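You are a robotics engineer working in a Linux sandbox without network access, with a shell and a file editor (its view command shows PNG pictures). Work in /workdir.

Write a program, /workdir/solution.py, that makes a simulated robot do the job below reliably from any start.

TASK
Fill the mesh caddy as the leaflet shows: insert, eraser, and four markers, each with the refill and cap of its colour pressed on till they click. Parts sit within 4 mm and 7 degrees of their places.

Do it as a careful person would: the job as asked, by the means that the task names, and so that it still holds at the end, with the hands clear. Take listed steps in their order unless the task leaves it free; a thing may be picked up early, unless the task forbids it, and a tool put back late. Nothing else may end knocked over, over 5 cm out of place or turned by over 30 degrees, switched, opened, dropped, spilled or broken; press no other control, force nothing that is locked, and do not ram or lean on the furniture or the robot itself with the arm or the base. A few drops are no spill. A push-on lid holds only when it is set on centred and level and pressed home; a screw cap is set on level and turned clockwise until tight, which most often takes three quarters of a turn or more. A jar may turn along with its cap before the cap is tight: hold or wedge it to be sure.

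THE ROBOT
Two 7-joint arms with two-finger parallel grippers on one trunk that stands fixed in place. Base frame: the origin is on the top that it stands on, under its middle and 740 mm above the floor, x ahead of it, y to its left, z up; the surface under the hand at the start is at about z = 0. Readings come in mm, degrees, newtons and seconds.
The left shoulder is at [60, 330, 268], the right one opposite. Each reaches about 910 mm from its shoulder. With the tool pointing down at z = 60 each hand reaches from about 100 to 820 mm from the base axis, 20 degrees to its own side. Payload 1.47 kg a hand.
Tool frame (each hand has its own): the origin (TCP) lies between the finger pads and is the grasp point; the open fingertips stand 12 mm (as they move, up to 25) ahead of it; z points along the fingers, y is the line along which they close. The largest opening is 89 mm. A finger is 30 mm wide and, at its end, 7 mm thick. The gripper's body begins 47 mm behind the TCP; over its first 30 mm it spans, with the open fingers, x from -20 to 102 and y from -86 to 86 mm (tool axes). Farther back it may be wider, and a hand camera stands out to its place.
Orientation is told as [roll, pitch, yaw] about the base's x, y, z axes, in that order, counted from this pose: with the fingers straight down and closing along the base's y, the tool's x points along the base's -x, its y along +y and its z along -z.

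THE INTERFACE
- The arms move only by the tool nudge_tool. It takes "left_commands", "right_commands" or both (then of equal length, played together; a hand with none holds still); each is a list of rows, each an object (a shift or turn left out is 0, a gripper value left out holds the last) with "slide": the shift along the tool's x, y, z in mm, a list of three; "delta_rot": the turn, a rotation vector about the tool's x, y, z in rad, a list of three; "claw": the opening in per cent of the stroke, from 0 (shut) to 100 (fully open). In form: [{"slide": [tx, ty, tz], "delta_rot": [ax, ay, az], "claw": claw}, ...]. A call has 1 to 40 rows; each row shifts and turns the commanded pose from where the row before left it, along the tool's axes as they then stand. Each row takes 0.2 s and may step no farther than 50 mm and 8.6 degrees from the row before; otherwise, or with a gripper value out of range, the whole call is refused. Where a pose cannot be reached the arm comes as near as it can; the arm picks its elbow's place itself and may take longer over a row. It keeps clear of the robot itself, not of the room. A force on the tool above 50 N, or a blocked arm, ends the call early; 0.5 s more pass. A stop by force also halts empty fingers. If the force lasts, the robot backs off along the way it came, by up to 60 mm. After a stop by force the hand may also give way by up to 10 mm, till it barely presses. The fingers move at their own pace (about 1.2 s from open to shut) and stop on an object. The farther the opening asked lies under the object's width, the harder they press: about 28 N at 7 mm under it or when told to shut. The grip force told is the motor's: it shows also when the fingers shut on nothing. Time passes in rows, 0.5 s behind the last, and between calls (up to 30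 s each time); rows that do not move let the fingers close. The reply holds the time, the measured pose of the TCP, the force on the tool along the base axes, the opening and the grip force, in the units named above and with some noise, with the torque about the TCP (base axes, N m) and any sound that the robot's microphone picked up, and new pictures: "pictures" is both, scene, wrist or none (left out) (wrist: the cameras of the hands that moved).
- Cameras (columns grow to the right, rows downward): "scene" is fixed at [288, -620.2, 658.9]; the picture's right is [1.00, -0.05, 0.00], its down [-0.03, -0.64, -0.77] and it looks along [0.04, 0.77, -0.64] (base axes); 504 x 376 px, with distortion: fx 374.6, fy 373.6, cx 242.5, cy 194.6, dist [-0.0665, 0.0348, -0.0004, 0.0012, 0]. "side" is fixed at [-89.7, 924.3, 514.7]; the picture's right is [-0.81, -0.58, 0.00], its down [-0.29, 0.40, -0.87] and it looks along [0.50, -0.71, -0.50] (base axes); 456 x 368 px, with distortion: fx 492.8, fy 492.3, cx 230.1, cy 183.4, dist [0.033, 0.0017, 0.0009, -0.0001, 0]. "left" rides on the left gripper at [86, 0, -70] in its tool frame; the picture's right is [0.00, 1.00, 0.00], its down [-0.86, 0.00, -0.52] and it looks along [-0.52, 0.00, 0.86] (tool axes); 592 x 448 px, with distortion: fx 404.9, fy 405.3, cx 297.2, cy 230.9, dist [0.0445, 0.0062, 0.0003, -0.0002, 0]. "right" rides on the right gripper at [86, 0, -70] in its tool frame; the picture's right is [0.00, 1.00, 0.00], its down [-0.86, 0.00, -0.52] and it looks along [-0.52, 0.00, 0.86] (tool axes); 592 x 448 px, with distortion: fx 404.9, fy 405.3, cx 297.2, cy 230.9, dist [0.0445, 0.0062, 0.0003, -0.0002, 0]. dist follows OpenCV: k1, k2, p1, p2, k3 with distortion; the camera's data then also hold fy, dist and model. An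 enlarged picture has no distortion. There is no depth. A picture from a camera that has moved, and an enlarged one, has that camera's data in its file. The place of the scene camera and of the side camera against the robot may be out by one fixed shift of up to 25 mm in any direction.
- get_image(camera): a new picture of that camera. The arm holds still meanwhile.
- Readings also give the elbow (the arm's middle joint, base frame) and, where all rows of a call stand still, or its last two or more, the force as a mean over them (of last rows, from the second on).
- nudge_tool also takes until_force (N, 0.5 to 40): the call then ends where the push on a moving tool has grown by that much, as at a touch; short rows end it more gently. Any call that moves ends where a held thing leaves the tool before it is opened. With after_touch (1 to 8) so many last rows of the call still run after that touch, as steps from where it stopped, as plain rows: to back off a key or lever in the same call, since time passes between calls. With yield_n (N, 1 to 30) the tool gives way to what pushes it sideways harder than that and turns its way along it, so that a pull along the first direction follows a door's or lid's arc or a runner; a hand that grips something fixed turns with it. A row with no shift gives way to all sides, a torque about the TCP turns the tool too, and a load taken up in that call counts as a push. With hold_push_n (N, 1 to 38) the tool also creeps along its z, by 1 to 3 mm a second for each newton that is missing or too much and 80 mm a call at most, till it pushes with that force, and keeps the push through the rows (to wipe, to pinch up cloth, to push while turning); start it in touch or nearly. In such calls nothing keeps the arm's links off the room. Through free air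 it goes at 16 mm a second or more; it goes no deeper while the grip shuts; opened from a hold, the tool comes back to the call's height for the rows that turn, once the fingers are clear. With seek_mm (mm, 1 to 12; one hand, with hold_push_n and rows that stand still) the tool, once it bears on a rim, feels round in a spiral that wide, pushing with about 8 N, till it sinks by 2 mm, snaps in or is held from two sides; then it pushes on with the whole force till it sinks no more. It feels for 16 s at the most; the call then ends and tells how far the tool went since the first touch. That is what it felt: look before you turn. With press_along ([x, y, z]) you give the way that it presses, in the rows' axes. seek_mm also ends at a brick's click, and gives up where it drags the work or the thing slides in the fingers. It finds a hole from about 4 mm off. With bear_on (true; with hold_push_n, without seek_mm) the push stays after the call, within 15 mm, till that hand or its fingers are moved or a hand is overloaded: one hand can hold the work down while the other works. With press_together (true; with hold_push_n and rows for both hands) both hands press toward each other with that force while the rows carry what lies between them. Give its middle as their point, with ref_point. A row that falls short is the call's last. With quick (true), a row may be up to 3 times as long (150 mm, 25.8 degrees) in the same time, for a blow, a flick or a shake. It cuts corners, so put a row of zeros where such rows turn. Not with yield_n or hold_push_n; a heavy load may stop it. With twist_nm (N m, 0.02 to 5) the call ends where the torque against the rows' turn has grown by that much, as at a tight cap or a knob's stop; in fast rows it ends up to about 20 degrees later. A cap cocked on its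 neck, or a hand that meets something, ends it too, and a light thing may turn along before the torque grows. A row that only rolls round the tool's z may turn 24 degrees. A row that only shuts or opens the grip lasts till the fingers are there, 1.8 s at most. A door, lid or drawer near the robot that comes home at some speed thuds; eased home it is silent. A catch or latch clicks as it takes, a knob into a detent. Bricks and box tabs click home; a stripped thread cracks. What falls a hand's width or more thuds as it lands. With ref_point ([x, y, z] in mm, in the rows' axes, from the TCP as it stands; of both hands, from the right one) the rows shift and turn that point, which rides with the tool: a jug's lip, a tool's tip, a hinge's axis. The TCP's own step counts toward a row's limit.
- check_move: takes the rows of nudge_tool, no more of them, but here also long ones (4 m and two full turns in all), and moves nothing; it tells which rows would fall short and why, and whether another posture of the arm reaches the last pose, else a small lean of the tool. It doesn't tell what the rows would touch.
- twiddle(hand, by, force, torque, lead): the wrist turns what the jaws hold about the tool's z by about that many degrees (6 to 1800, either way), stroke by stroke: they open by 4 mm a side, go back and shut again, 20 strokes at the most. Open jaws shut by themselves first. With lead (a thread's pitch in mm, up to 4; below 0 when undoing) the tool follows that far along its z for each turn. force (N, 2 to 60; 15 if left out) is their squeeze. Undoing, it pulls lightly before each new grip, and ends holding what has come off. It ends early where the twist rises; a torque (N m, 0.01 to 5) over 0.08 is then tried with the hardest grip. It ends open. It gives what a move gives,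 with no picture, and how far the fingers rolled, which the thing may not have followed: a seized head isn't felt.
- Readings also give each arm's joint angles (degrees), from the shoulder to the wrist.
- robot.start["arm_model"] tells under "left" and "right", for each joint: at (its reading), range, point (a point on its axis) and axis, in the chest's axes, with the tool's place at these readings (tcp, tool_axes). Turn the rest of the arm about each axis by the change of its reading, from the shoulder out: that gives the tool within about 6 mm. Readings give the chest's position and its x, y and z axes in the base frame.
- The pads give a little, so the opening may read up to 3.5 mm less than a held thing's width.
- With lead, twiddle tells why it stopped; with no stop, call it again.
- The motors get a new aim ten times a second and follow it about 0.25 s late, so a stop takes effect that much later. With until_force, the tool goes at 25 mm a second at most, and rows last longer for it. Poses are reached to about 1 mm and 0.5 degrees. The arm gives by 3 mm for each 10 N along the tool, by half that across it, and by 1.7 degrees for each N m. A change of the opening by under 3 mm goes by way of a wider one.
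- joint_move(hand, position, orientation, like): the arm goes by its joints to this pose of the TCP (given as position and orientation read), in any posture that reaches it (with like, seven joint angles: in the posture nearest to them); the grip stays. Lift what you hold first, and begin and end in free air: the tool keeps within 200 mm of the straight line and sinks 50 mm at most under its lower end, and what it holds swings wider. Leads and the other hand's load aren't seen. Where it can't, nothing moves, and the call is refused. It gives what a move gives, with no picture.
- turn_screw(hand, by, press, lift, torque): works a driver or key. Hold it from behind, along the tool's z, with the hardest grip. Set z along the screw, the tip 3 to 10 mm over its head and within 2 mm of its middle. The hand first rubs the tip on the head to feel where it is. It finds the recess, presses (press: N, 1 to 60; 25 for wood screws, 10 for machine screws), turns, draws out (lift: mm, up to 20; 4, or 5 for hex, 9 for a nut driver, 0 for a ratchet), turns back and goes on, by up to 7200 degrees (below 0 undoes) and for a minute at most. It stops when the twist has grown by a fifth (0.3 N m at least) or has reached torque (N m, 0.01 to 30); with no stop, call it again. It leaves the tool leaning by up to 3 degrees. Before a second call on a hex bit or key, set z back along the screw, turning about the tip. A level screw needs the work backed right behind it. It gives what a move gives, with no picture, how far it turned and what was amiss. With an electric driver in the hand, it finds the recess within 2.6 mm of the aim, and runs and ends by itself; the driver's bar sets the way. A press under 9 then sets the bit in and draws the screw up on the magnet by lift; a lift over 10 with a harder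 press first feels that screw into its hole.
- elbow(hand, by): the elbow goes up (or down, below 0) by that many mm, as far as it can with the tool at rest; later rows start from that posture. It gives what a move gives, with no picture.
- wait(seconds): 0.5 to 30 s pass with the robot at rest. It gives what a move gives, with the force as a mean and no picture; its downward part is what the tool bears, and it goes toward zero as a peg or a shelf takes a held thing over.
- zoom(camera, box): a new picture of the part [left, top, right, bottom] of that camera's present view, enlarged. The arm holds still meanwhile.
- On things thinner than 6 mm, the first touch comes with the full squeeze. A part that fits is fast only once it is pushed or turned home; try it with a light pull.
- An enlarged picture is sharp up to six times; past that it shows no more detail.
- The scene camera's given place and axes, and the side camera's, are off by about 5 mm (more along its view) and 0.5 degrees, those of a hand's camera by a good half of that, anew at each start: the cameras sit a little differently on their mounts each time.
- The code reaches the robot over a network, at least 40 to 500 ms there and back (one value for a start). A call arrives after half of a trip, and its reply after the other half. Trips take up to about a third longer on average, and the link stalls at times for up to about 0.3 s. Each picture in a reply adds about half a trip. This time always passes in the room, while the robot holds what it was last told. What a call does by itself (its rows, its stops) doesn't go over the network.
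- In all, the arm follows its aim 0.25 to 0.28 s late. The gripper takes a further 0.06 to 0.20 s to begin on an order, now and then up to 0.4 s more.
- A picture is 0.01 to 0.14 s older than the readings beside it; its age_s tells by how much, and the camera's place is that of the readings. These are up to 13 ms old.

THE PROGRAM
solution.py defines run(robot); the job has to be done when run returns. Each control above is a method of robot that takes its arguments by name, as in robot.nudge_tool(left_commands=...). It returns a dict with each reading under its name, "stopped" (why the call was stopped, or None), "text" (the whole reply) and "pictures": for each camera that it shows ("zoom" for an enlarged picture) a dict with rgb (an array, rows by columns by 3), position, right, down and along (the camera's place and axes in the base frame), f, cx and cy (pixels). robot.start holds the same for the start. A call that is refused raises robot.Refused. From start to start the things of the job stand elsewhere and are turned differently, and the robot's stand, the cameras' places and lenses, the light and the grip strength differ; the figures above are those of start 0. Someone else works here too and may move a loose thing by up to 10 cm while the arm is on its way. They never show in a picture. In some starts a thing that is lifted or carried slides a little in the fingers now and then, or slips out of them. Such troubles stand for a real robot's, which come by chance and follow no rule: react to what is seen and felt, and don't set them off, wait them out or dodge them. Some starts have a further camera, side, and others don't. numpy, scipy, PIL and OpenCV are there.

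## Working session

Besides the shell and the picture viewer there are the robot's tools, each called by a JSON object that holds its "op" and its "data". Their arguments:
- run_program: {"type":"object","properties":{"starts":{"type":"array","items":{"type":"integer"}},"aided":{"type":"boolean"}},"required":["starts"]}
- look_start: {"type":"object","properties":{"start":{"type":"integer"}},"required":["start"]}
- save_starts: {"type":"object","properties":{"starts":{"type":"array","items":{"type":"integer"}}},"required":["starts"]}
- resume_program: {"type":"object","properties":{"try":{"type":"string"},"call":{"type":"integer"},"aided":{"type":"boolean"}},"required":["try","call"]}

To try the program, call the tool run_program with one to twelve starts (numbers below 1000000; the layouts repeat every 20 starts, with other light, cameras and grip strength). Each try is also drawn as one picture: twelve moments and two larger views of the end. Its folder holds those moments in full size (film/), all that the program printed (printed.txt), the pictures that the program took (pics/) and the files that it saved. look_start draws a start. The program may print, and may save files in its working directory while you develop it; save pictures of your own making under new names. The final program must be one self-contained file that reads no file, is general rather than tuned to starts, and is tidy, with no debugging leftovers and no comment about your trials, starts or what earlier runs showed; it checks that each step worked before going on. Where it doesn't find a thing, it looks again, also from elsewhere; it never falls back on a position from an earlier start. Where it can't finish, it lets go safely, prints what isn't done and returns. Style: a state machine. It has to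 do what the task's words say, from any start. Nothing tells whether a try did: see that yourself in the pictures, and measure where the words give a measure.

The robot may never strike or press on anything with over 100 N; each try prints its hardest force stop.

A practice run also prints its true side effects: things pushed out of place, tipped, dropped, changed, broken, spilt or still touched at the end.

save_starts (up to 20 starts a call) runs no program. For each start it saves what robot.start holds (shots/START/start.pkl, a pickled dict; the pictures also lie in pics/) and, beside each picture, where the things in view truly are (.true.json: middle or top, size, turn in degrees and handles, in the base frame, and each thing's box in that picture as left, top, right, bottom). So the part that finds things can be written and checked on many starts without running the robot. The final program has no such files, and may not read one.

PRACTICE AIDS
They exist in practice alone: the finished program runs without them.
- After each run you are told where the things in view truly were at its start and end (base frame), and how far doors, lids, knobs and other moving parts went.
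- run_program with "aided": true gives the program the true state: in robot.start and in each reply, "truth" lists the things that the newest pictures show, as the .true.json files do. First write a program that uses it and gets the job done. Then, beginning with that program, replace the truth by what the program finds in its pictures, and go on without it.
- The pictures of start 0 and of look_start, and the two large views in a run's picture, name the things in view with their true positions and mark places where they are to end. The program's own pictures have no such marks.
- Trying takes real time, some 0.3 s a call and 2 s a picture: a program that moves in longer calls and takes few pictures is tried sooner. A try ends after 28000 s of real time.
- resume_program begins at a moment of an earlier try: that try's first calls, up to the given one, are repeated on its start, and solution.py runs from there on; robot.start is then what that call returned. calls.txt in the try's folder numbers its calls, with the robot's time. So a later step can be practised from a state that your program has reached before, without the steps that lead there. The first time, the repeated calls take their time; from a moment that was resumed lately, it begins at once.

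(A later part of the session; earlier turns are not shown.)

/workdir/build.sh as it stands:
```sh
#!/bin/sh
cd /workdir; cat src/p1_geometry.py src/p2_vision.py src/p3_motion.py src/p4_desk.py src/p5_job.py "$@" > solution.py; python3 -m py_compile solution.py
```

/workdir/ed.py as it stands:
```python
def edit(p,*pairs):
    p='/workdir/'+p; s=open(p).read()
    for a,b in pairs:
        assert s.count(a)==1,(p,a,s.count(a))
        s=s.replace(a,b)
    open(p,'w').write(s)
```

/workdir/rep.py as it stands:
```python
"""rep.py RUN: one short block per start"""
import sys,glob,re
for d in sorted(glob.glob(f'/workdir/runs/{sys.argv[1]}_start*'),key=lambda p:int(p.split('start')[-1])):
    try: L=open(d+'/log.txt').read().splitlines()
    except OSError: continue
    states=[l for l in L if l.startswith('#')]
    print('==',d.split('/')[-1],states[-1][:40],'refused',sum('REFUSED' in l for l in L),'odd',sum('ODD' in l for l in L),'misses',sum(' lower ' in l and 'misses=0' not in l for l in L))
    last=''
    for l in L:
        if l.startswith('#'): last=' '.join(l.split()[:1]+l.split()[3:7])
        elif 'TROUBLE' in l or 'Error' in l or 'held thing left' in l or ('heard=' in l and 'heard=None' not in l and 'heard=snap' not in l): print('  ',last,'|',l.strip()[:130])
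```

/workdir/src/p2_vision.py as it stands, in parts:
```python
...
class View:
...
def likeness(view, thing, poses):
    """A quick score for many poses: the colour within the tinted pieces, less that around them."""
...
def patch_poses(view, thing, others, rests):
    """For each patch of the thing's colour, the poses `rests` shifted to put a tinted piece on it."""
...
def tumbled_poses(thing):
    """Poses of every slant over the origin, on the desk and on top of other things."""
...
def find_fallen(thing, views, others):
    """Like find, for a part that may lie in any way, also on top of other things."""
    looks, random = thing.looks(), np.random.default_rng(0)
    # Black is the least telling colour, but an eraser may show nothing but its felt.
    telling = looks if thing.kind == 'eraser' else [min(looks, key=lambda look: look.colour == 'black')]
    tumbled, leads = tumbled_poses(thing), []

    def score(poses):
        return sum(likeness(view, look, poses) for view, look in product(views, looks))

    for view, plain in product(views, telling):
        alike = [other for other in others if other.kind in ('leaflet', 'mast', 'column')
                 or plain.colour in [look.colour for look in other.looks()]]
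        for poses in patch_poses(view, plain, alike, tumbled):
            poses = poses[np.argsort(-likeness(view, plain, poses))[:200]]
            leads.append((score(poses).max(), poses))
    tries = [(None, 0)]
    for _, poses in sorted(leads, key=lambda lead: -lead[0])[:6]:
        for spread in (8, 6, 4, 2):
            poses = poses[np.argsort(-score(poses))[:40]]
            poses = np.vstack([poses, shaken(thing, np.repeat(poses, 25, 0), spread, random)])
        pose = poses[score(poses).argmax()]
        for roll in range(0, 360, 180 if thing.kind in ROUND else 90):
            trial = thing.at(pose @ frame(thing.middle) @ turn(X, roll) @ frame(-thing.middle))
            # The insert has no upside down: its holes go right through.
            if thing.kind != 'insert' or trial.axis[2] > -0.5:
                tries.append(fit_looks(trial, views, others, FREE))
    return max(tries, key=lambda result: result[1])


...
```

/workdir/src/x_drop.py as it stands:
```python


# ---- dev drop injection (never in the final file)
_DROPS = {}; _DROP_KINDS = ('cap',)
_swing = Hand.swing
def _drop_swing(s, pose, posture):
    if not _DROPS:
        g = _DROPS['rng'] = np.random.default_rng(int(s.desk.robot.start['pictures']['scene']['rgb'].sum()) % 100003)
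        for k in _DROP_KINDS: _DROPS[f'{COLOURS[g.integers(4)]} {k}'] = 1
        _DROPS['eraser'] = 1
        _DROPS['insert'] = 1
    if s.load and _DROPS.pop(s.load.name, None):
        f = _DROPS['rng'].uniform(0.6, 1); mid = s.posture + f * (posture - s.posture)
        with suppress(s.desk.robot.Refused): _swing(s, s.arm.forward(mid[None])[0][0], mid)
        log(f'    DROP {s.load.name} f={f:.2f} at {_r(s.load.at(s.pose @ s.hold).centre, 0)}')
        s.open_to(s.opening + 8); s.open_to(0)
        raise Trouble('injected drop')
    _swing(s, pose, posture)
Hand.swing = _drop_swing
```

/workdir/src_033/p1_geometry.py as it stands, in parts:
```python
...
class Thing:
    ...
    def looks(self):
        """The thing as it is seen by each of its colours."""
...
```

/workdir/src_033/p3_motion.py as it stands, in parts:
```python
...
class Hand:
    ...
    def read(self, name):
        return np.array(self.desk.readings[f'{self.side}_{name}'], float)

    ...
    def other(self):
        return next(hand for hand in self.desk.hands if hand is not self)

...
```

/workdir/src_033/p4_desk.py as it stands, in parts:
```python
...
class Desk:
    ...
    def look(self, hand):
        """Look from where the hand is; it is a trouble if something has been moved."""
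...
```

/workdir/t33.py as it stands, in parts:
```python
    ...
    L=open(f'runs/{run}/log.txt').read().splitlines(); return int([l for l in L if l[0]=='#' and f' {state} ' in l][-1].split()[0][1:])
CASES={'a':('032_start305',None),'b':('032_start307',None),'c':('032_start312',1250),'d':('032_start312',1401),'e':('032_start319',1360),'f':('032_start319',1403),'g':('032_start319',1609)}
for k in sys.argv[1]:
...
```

```bash
cd /workdir && python3 - <<'E'
from ed import edit
edit('src/p2_vision.py',
("""    tumbled, leads = tumbled_poses(thing), []
""","""    tumbled, tries = tumbled_poses(thing), [(None, 0)]
"""),
("""    for view, plain in product(views, telling):
        alike = [other for other in others if other.kind in ('leaflet', 'mast', 'column')
                 or plain.colour in [look.colour for look in other.looks()]]
        for poses in patch_poses(view, plain, alike, tumbled):
            poses = poses[np.argsort(-likeness(view, plain, poses))[:200]]
            leads.append((score(poses).max(), poses))
    tries = [(None, 0)]
    for _, poses in sorted(leads, key=lambda lead: -lead[0])[:6]:
""","""    def leads(plain):
        alike = [other for other in others if other.kind in ('leaflet', 'mast', 'column')
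                 or plain.colour in [look.colour for look in other.looks()]]
        found = [poses[np.argsort(-likeness(view, plain, poses))[:200]]
                 for view in views for poses in patch_poses(view, plain, alike, tumbled)]
        return sorted(found, key=lambda poses: -score(poses).max())[:6]

    for poses in [lead for plain in telling for lead in leads(plain)]:
"""))
E
sed -n '/^def find_fallen/,/^def overlaps/p' src/p2_vision.py; (OMP_NUM_THREADS=1 python3 t21.py > /tmp/a.txt &) ; OMP_NUM_THREADS=1 python3 t36.py; sleep 20; cat /tmp/a.txt
```

```text
def find_fallen(thing, views, others):
    """Like find, for a part that may lie in any way, also on top of other things."""
    looks, random = thing.looks(), np.random.default_rng(0)
    # Black is the least telling colour, but an eraser may show nothing but its felt.
    telling = looks if thing.kind == 'eraser' else [min(looks, key=lambda look: look.colour == 'black')]
    tumbled, tries = tumbled_poses(thing), [(None, 0)]

    def score(poses):
        return sum(likeness(view, look, poses) for view, look in product(views, looks))

    def leads(plain):
        alike = [other for other in others if other.kind in ('leaflet', 'mast', 'column')
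                 or plain.colour in [look.colour for look in other.looks()]]
        found = [poses[np.argsort(-likeness(view, plain, poses))[:200]]
                 for view in views for poses in patch_poses(view, plain, alike, tumbled)]
        return sorted(found, key=lambda poses: -score(poses).max())[:6]

    for poses in [lead for plain in telling for lead in leads(plain)]:
        for spread in (8, 6, 4, 2):
            poses = poses[np.argsort(-score(poses))[:40]]
            poses = np.vstack([poses, shaken(thing, np.repeat(poses, 25, 0), spread, random)])
        pose = poses[score(poses).argmax()]
        for roll in range(0, 360, 180 if thing.kind in ROUND else 90):
            trial = thing.at(pose @ frame(thing.middle) @ turn(X, roll) @ frame(-thing.middle))
            # The insert has no upside down: its holes go right through.
            if thing.kind != 'insert' or trial.axis[2] > -0.5:
                tries.append(fit_looks(trial, views, others, FREE))
    return max(tries, key=lambda result: result[1])


def overlaps(thing, others):
16 q=0.75 12s err [0.6 0.5 1.9] tilt 179 180
16 q=0.75 11s err [0.5 0.5 2.4] tilt 177 180
   left cost 12 J6 76 tilt 45 w 50 tips [38.  0. 17.] put cost 11 J6 102 tilt 45 at [240. 220.  55.] up [1. 0. 0.] 16s
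   left cost 14 J6 98 tilt 45 w 50 tips [38. -0. 15.] put cost 22 J6 107 tilt 45 at [240. 220.  16.] up [0. 0. 1.] 2s
   left cost 13 J6 78 tilt 15 w 50 tips [-0.  0. 19.] None 1s
100 green refill 16 q=0.73 9s err [-0.1 -0.5  0.7] tilt 38 38 True
101 insert 3 q=0.98 2s err [-0.  -0.5 -0. ] tilt 1 0 True
105 insert 8 q=0.51 7s err [43.9 36.6 69.1] tilt 98 90 True
107 insert 8 q=0.85 6s err [-0.2 -0.7  0. ] tilt 85 85 True
112 blue cap 16 q=0.98 3s err [-0.6 -0.8  1.1] tilt 115 65 True
```

```bash
cd /workdir && sleep 15; tail -2 /tmp/a.txt; python3 - <<'E'
s=open('/workdir/t33.py').read()
s=s.replace("'g':('032_start319',1609)}","'g':('032_start319',1609),'h':('034_start401',950)}")
open('/workdir/t33.py','w').write(s)
E
(OMP_NUM_THREADS=1 python3 t33.py ab > /tmp/b.txt &); OMP_NUM_THREADS=1 python3 t33.py h; sleep 45; cat /tmp/b.txt
```

```text
117 eraser 16 q=0.61 35s err [-2.   2.1 -0.5] tilt 84 90 True
119 red barrel 10 q=0.92 3s err [-0.5  0.5 -0.2] tilt 66 66 True
034_start401 950 red cap [73. 81. 12.] [-1.   -0.01 -0.01]
   left cost 45 J6 75 tilt 30 w 22 tips [-3.  1. 12.] put cost 35 J6 89 tilt 65 at [240.  80.  22.] up [0. 0. 1.] 8s
   left cost 11 J6 71 tilt 15 w 22 tips [-0. -0. 26.] None 4s
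032_start305 None blue cap [409. 123.  16.] [-1.    0.02  0.01]
   no way 2s
032_start307 None blue cap [304. -17.  16.] [-0.98  0.17  0.  ]
   right cost 20 J6 68 tilt 20 w 45 tips [  1. -13.  23.] put cost 9 J6 69 tilt 15 at [420. -40.  11.] up [-1.  0.  0.] 3s
   left cost 10 J6 57 tilt 0 w 22 tips [ 8.  0. 18.] None 1s
```

```bash
cd /workdir && cat mkresume.py; head -20 mock.py; cat src/x_snap.py; ./build.sh && (OMP_NUM_THREADS=1 timeout 500 python3 mock.py 4 > /tmp/m1.txt 2>&1 &) ; OMP_NUM_THREADS=1 timeout 500 python3 mock.py 7 carry:eraser:tumble 2>&1 | tail -8; sleep 5; tail -3 /tmp/m1.txt
```

```text
"""mkresume.py RUN CALL [state]: build solution.py that goes on from that snapshot"""
import sys,pickle,base64,zlib,subprocess
start,snaps,_=pickle.load(open(f'/workdir/runs/{sys.argv[1]}/snaps.pkl','rb'))
snap=[s for s in snaps if s['call']==int(sys.argv[2]) and (len(sys.argv)<4 or s['state']==sys.argv[3])][0]
subprocess.run(['/workdir/build.sh','src/x_snap.py','src/x_log.py',*sys.argv[4:]])
open('/workdir/solution.py','a').write(f"_RESUME = {base64.b64encode(zlib.compress(pickle.dumps((start,snap),2))).decode()!r}\n")
print('resumes',snap['state'],'at',snap['call'])
"""mock.py LAYOUT [event ...]: kinematic stand-in for the robot, to find Python errors and logic loops.
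event = state:part:what[:n]  what = movepart|movecaddy|moverack|drop|dropin|slide|vanish ; fires at the n-th entry"""
exec(open('/workdir/dev.py').read())
PAINT={'black':(25,25,28),'red':(190,30,35),'green':(30,120,60),'blue':(35,45,170),'yellow':(225,185,40),'white':(235,235,235)}
class Mock:
    class Refused(Exception): pass
    def __init__(m,s):
        st,_=survey(s); T=truth(s); m.rng=np.random.default_rng(s); m.clock=0
        r=FR(); r.start=st; m.job=Job(r); m.d=m.job.desk
        for t in m.d.things: t.pose=true_thing(t.name,T[t.name]).pose
        m.steps={x.part:x for g in m.job.stages for x in g}
        m.H={h.side:h for h in m.d.hands}; m.q={k:h.posture for k,h in m.H.items()}
        m.cmd={k:h.arm.forward(m.q[k][None])[0][0] for k,h in m.H.items()}; m.w={k:88.8 for k in m.H}; m.held={k:None for k in m.H}; m.clicked=set()
        m.start={**st,**m.reply()}; m.calls=0
    def reply(m,stopped=None,heard=None,text=''):
        r=dict(clock=m.clock,stopped=stopped,heard=heard,text=text); m.calls=getattr(m,'calls',0)+1
        for k,T in m.cmd.items():
            r.update({k+'_position':T[:3,3].tolist(),k+'_orientation':Rotation.from_matrix((T@TOOL_DOWN)[:3,:3]).as_euler('xyz',degrees=True).tolist(),
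                      k+'_width':m.w[k],k+'_joint angles':m.q[k].tolist(),k+'_ft_force':[0,0,0]})
        return r


# ---- dev snapshots (never in the final file)
def angle_between(a, b): return np.degrees(np.arccos(np.clip(unit(a) @ unit(b), -1, 1)))
def _enc(v, d):
    if isinstance(v, Thing): return ('T', d.things.index(v))
    if isinstance(v, Hand): return ('H', d.hands.index(v))
    if isinstance(v, tuple) and hasattr(v, '_fields'): return ('N', type(v).__name__, [_enc(x, d) for x in v])
    if isinstance(v, dict): return ('D', [(_enc(a, d), _enc(b, d)) for a, b in v.items()])
    if isinstance(v, (list, tuple, set)): return ('L', type(v).__name__, [_enc(x, d) for x in v])
    if isinstance(v, np.ndarray): return ('A', v.tolist())
    return ('V', v.item() if isinstance(v, np.generic) else v)
def _dec(v, d):
    k = v[0]
    if k == 'T': return d.things[v[1]]
    if k == 'H': return d.hands[v[1]]
    if k == 'N': return globals()[v[1]](*[_dec(x, d) for x in v[2]])
    if k == 'D': return {_dec(a, d): _dec(b, d) for a, b in v[1]}
    if k == 'L': return {'list': list, 'tuple': tuple, 'set': set}[v[1]](_dec(x, d) for x in v[2])
    return np.array(v[1]) if k == 'A' else v[1]
def _snapshot(job, state):
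    d = job.desk; pick = lambda o, skip: {k: _enc(v, d) for k, v in vars(o).items() if k not in skip and not callable(v)}
    return dict(state=state, call=d.robot.n, readings={k: v for k, v in d.readings.items() if k not in ('pictures', 'text', 'truth', 'arm_model')},
                job=pick(job, ('desk', 'stages')), desk=pick(d, ('robot', 'readings', 'views')), poses=[_enc(t.pose, d) for t in d.things],
                hands=[pick(h, ('desk', 'arm', 'random')) for h in d.hands])
def _restore(job, snap):
    d = job.desk
    for o, part in ((job, snap['job']), (d, snap['desk']), *zip(d.hands, snap['hands'])):
        for k, v in part.items(): setattr(o, k, _dec(v, d))
    for t, p in zip(d.things, snap['poses']): t.pose = _dec(p, d)
    for h in d.hands: h.shunned = getattr(h, "refused", h.shunned).reshape(-1, 7); h.arrival = h.posture if h.arrival is None else h.arrival; vars(h).pop("refused", 0)
    d.readings = {**d.readings, **snap['readings']}
   revisit eraser 88s
Setback: the eraser is not in the caddy.
   survey eraser 89s
   put_down eraser 139s
   put_down eraser 153s
   measure eraser 160s
The caddy is filled.
['7', 'carry:eraser:tumble'] 167s 612 calls; not seated: []
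   measure eraser 87s
The caddy is filled.
['4'] 94s 466 calls; not seated: []
```

```bash
cd /workdir && diff -r src src_033 | grep -c '^[<>]'; diff src_033/p2_vision.py src/p2_vision.py; diff src_033/p5_job.py src/p5_job.py; wc -l solution.py; ls runs | tail -3; pgrep -af python | head; sed -n 1021,1026p runs/034_start417/calls.txt; grep -n "_RESUME" src/x_log.py src/x_drop.py
```

```text
28
366c366
<         angles = product(range(0, 180, 10), (-30, -15, 0, 15, 30, 90), range(0, 180, 18))
---
>         angles = product(range(0, 180, 10), (-30, -15, 0, 15, 30, 90), range(0, 181, 18))
392,395c392,394
<     plain = min(looks, key=lambda look: look.colour == 'black')
<     alike = [other for other in others if other.kind in ('leaflet', 'mast', 'column')
<              or plain.colour in [look.colour for look in other.looks()]]
<     tumbled, leads = tumbled_poses(thing), []
---
>     # Black is the least telling colour, but an eraser may show nothing but its felt.
>     telling = looks if thing.kind == 'eraser' else [min(looks, key=lambda look: look.colour == 'black')]
>     tumbled, tries = tumbled_poses(thing), [(None, 0)]
400,405c399,406
<     for view in views:
<         for poses in patch_poses(view, plain, alike, tumbled):
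<             poses = poses[np.argsort(-likeness(view, plain, poses))[:200]]
<             leads.append((score(poses).max(), poses))
<     tries = [(None, 0)]
<     for _, poses in sorted(leads, key=lambda lead: -lead[0])[:6]:
---
>     def leads(plain):
>         alike = [other for other in others if other.kind in ('leaflet', 'mast', 'column')
>                  or plain.colour in [look.colour for look in other.looks()]]
>         found = [poses[np.argsort(-likeness(view, plain, poses))[:200]]
>                  for view in views for poses in patch_poses(view, plain, alike, tumbled)]
>         return sorted(found, key=lambda poses: -score(poses).max())[:6]
> 
>     for poses in [lead for plain in telling for lead in leads(plain)]:
87c87,88
<             height = np.interp(place, [-1, 1], [10, reach + 20])
---
>             # With a slant only the lowest corner of the pads reaches under the axis.
>             height = np.interp(place, [-1, 1], [10, reach + (20 if lean >= 0 else -5)])
2014 solution.py
034_start417
034_start418
034_start419
1021 1634.5 s wait
1022 1634.6 s zoom
1023 1635.4 s nudge_tool
1024 1638.5 s joint_move
1025 1639.6 s wait
1026 1639.7 s zoom
src/x_log.py:5:_moves = []; _snaps = []; _RESUME = None
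src/x_log.py:88:        if _RESUME:
src/x_log.py:90:            start, snap = pickle.loads(zlib.decompress(base64.b64decode(_RESUME)))
```

```bash
cd /workdir && python3 mkresume.py 034_start417 1023 survey && python3 -m py_compile solution.py && echo ok
```

```text
resumes survey at 1023
ok
```

{"op": "resume_program", "data": {"try": "034_start417", "call": 1023, "aided": true}}

```text
start 417: the program ran to its end; ended at 2053 s after 213 calls; force stops 0; side effects: none; picture: runs/035_start417/film.png
truly, at the start (base frame, mm): mesh caddy middle [378.0, 34.0, 22.0], turned -86.0 degrees; pen insert middle [233.0, -284.0, 26.0], turned -37.0 degrees; board eraser middle [203.0, 166.0, 16.0], turned -111.0 degrees; black marker barrel middle [437.0, 222.0, 10.0], turned 133.0 degrees; red marker barrel middle [311.0, 366.0, 10.0], turned 62.0 degrees; blue marker barrel middle [312.0, 157.0, 10.0], turned 90.0 degrees; green marker barrel middle [314.0, 231.0, 10.0], turned 83.0 degrees; black refill middle [378.0, -278.0, 51.0], turned -71.0 degrees; black pen cap middle [478.0, -69.0, 23.0], turned 62.0 degrees; red refill middle [351.0, -199.0, 51.0], turned -71.0 degrees; red pen cap middle [202.0, -179.0, 23.0], turned -40.0 degrees; blue refill middle [391.0, -318.0, 51.0], turned -71.0 degrees; blue pen cap middle [261.0, -26.0, 23.0], turned -12.0 degrees; green refill middle [365.0, -238.0, 51.0], turned -71.0 degrees; green pen cap middle [372.0, -93.0, 23.0], turned -24.0 degrees; refill rack middle [371.0, -258.0, 18.0], turned -71.0 degrees
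truly, at the end (base frame, mm): mesh caddy middle [378.0, 35.0, 22.0], turned -86.0 degrees; pen insert middle [409.0, 37.0, 30.0], turned 94.0 degrees; board eraser middle [349.0, 33.0, 20.0], turned 94.0 degrees; black marker barrel middle [406.0, 91.0, 52.0], turned -100.0 degrees; red marker barrel middle [409.0, 54.0, 52.0], turned -102.0 degrees; blue marker barrel middle [411.0, 19.0, 52.0], turned -100.0 degrees; green marker barrel middle [413.0, -17.0, 52.0], turned 63.0 degrees; black refill middle [406.0, 91.0, 80.0], turned -100.0 degrees; black pen cap middle [406.0, 91.0, 112.0], turned -131.0 degrees; red refill middle [409.0, 54.0, 80.0], turned -82.0 degrees; red pen cap middle [409.0, 54.0, 112.0], turned -164.0 degrees; blue refill middle [411.0, 19.0, 80.0], turned -27.0 degrees; blue pen cap middle [411.0, 19.0, 112.0], turned -68.0 degrees; green refill middle [413.0, -17.0, 80.0], turned -41.0 degrees; green pen cap middle [413.0, -17.0, 112.0], turned -25.0 degrees
The caddy is filled.
```

```bash
cd /workdir && ./build.sh && wc -l solution.py; python3 rep.py 035 | cut -c1-170; grep -E "located|put_down|find_fallen|release|finish" runs/035_start417/log.txt | cut -c1-170; grep -c "_RESUME\|_snapshot\|truth" solution.py
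```

```text
2014 solution.py
== 035_start417 #1233 t=2046.9 r=1431 finish eraser left refused 0 odd 8 misses 0
    find_fallen eraser views=16 q=0.77 ('[208.0,33.0,18.0]', 'ERR[0.9,0.4,2.3] yaw -0.5 tilt 180')
    find_fallen eraser views=4 q=0.83 ('[208.0,33.0,17.0]', 'ERR[0.8,-0.1,1.4] yaw -0.2 tilt 180')
    v20 located eraser stray=True [208.0,33.0,17.0] up=[0.0,0.01,-1.0] ERR[0.8,-0.1,1.4] yaw -0.2 tilt 180
#1114 t=1831.3 r=1257 put_down eraser left w=49.9 F=[-0.1,0.0,-1.1]
    find_fallen eraser views=4 q=0.68 ('[240.0,218.0,54.0]', 'ERR[0.2,0.3,-0.9] yaw 39.2 tilt 90')
    v26 located eraser stray=True [240.0,218.0,54.0] up=[-1.0,0.01,0.01] ERR[0.2,0.3,-0.9] yaw 39.2 tilt 90
#1152 t=1908.0 r=1324 put_down eraser left w=49.9 F=[-0.4,0.2,-0.3]
    find_fallen eraser views=4 q=0.89 ('[241.0,220.0,15.0]', 'ERR[0.1,-1.0,-0.5] yaw 0.5 tilt 0')
    v32 located eraser stray=False [241.0,220.0,16.0] up=[-0.0,0.0,1.0] ERR[0.2,-0.9,-0.0] yaw 0.5 tilt 0
#1228 t=2040.0 r=1426 release eraser left w=49.9 F=[2.0,0.4,0.9] over=10.1 misses=0
#1233 t=2046.9 r=1431 finish eraser left w=60.2 F=[0.4,0.0,-0.6]
0
```

View /workdir/runs/035_start417/film.png

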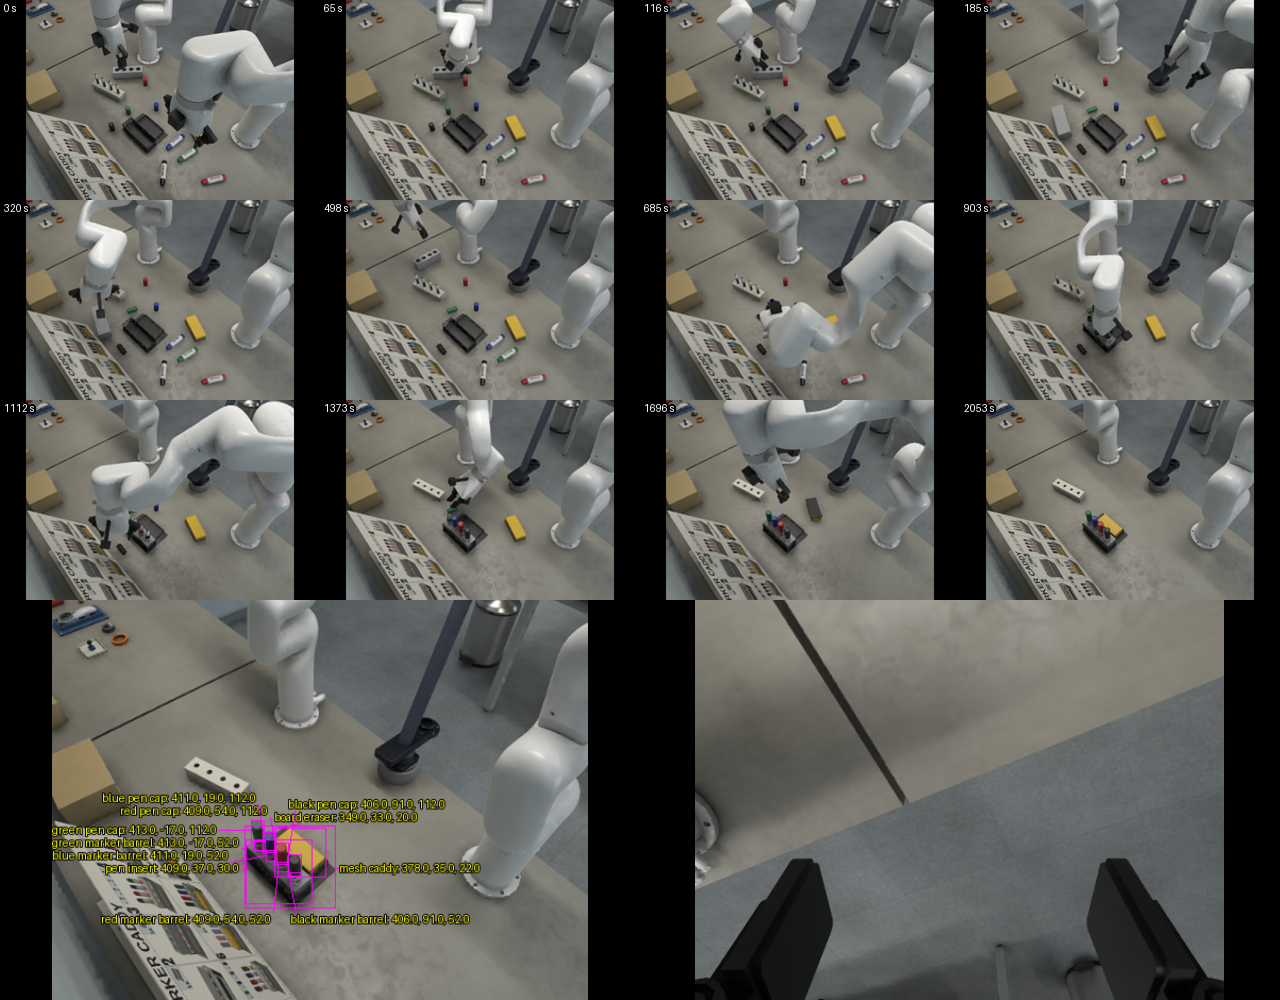

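```bash
cd /workdir && cp solution.py cand_036.py && rm -rf src_036 && cp -r src src_036; head -30 solution.py; grep -nE "open\(|pickle|import |print\(" solution.py; cat endcheck.py
```

```text
"""Fill the mesh caddy as its leaflet shows: insert, barrels, refills, caps, eraser.

The parts are found with the hand cameras by fitting their known shapes to the
pictures. Every grasp and placing is picked from many candidates with a
collision model of the desk. A state machine works through the leaflet's steps
and checks each of them. Lengths are in mm, angles in degrees, and a pose is a
4 x 4 matrix in the base frame.
"""
from collections import namedtuple
from contextlib import suppress
from copy import copy
from itertools import product

import cv2
import numpy as np
from scipy.spatial.transform import Rotation

# ------------------------------------------------------------------ geometry

X, Y, Z = np.eye(3)
inverse = np.linalg.inv


def unit(vectors):
    return vectors / np.maximum(np.linalg.norm(vectors, axis=-1, keepdims=True), 1e-9)


def frame(position=(0, 0, 0), rotation=np.eye(3)):
    pose = np.eye(4)
    pose[:3, :3], pose[:3, 3] = rotation, position
9:from collections import namedtuple
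10:from contextlib import suppress
11:from copy import copy
12:from itertools import product
14:import cv2
15:import numpy as np
16:from scipy.spatial.transform import Rotation
1579:                print(f'Setback: {trouble}.')
1998:        print('The caddy is filled.')
2010:        print(f'Not done: {", ".join(part.name for part in self.steps if part not in self.done)}.')
"""stdin rows: start cx cy cyaw  ix iy iyaw  ex ey eyaw  + 4 x (x y) of the markers"""
import sys,numpy as np
for l in sys.stdin:
    v=list(map(float,l.split()))
    if not v: continue
    a=np.radians(v[3]); R=np.array([[np.cos(a),np.sin(a)],[-np.sin(a),np.cos(a)]]); f=lambda p,w:np.linalg.norm(R@(np.array(p)-v[1:3])-w)
    print(int(v[0]),f'insert {f(v[4:6],(0,32.4)):.1f} mm {(v[6]-v[3]+90)%180-90:.0f} deg, eraser {f(v[7:9],(0,-29.5)):.1f} mm {(v[9]-v[3]+90)%180-90:.0f} deg, markers',[round(float(f(v[10+2*i:12+2*i],(36*i-54,32.4))),1) for i in range(4)])
```

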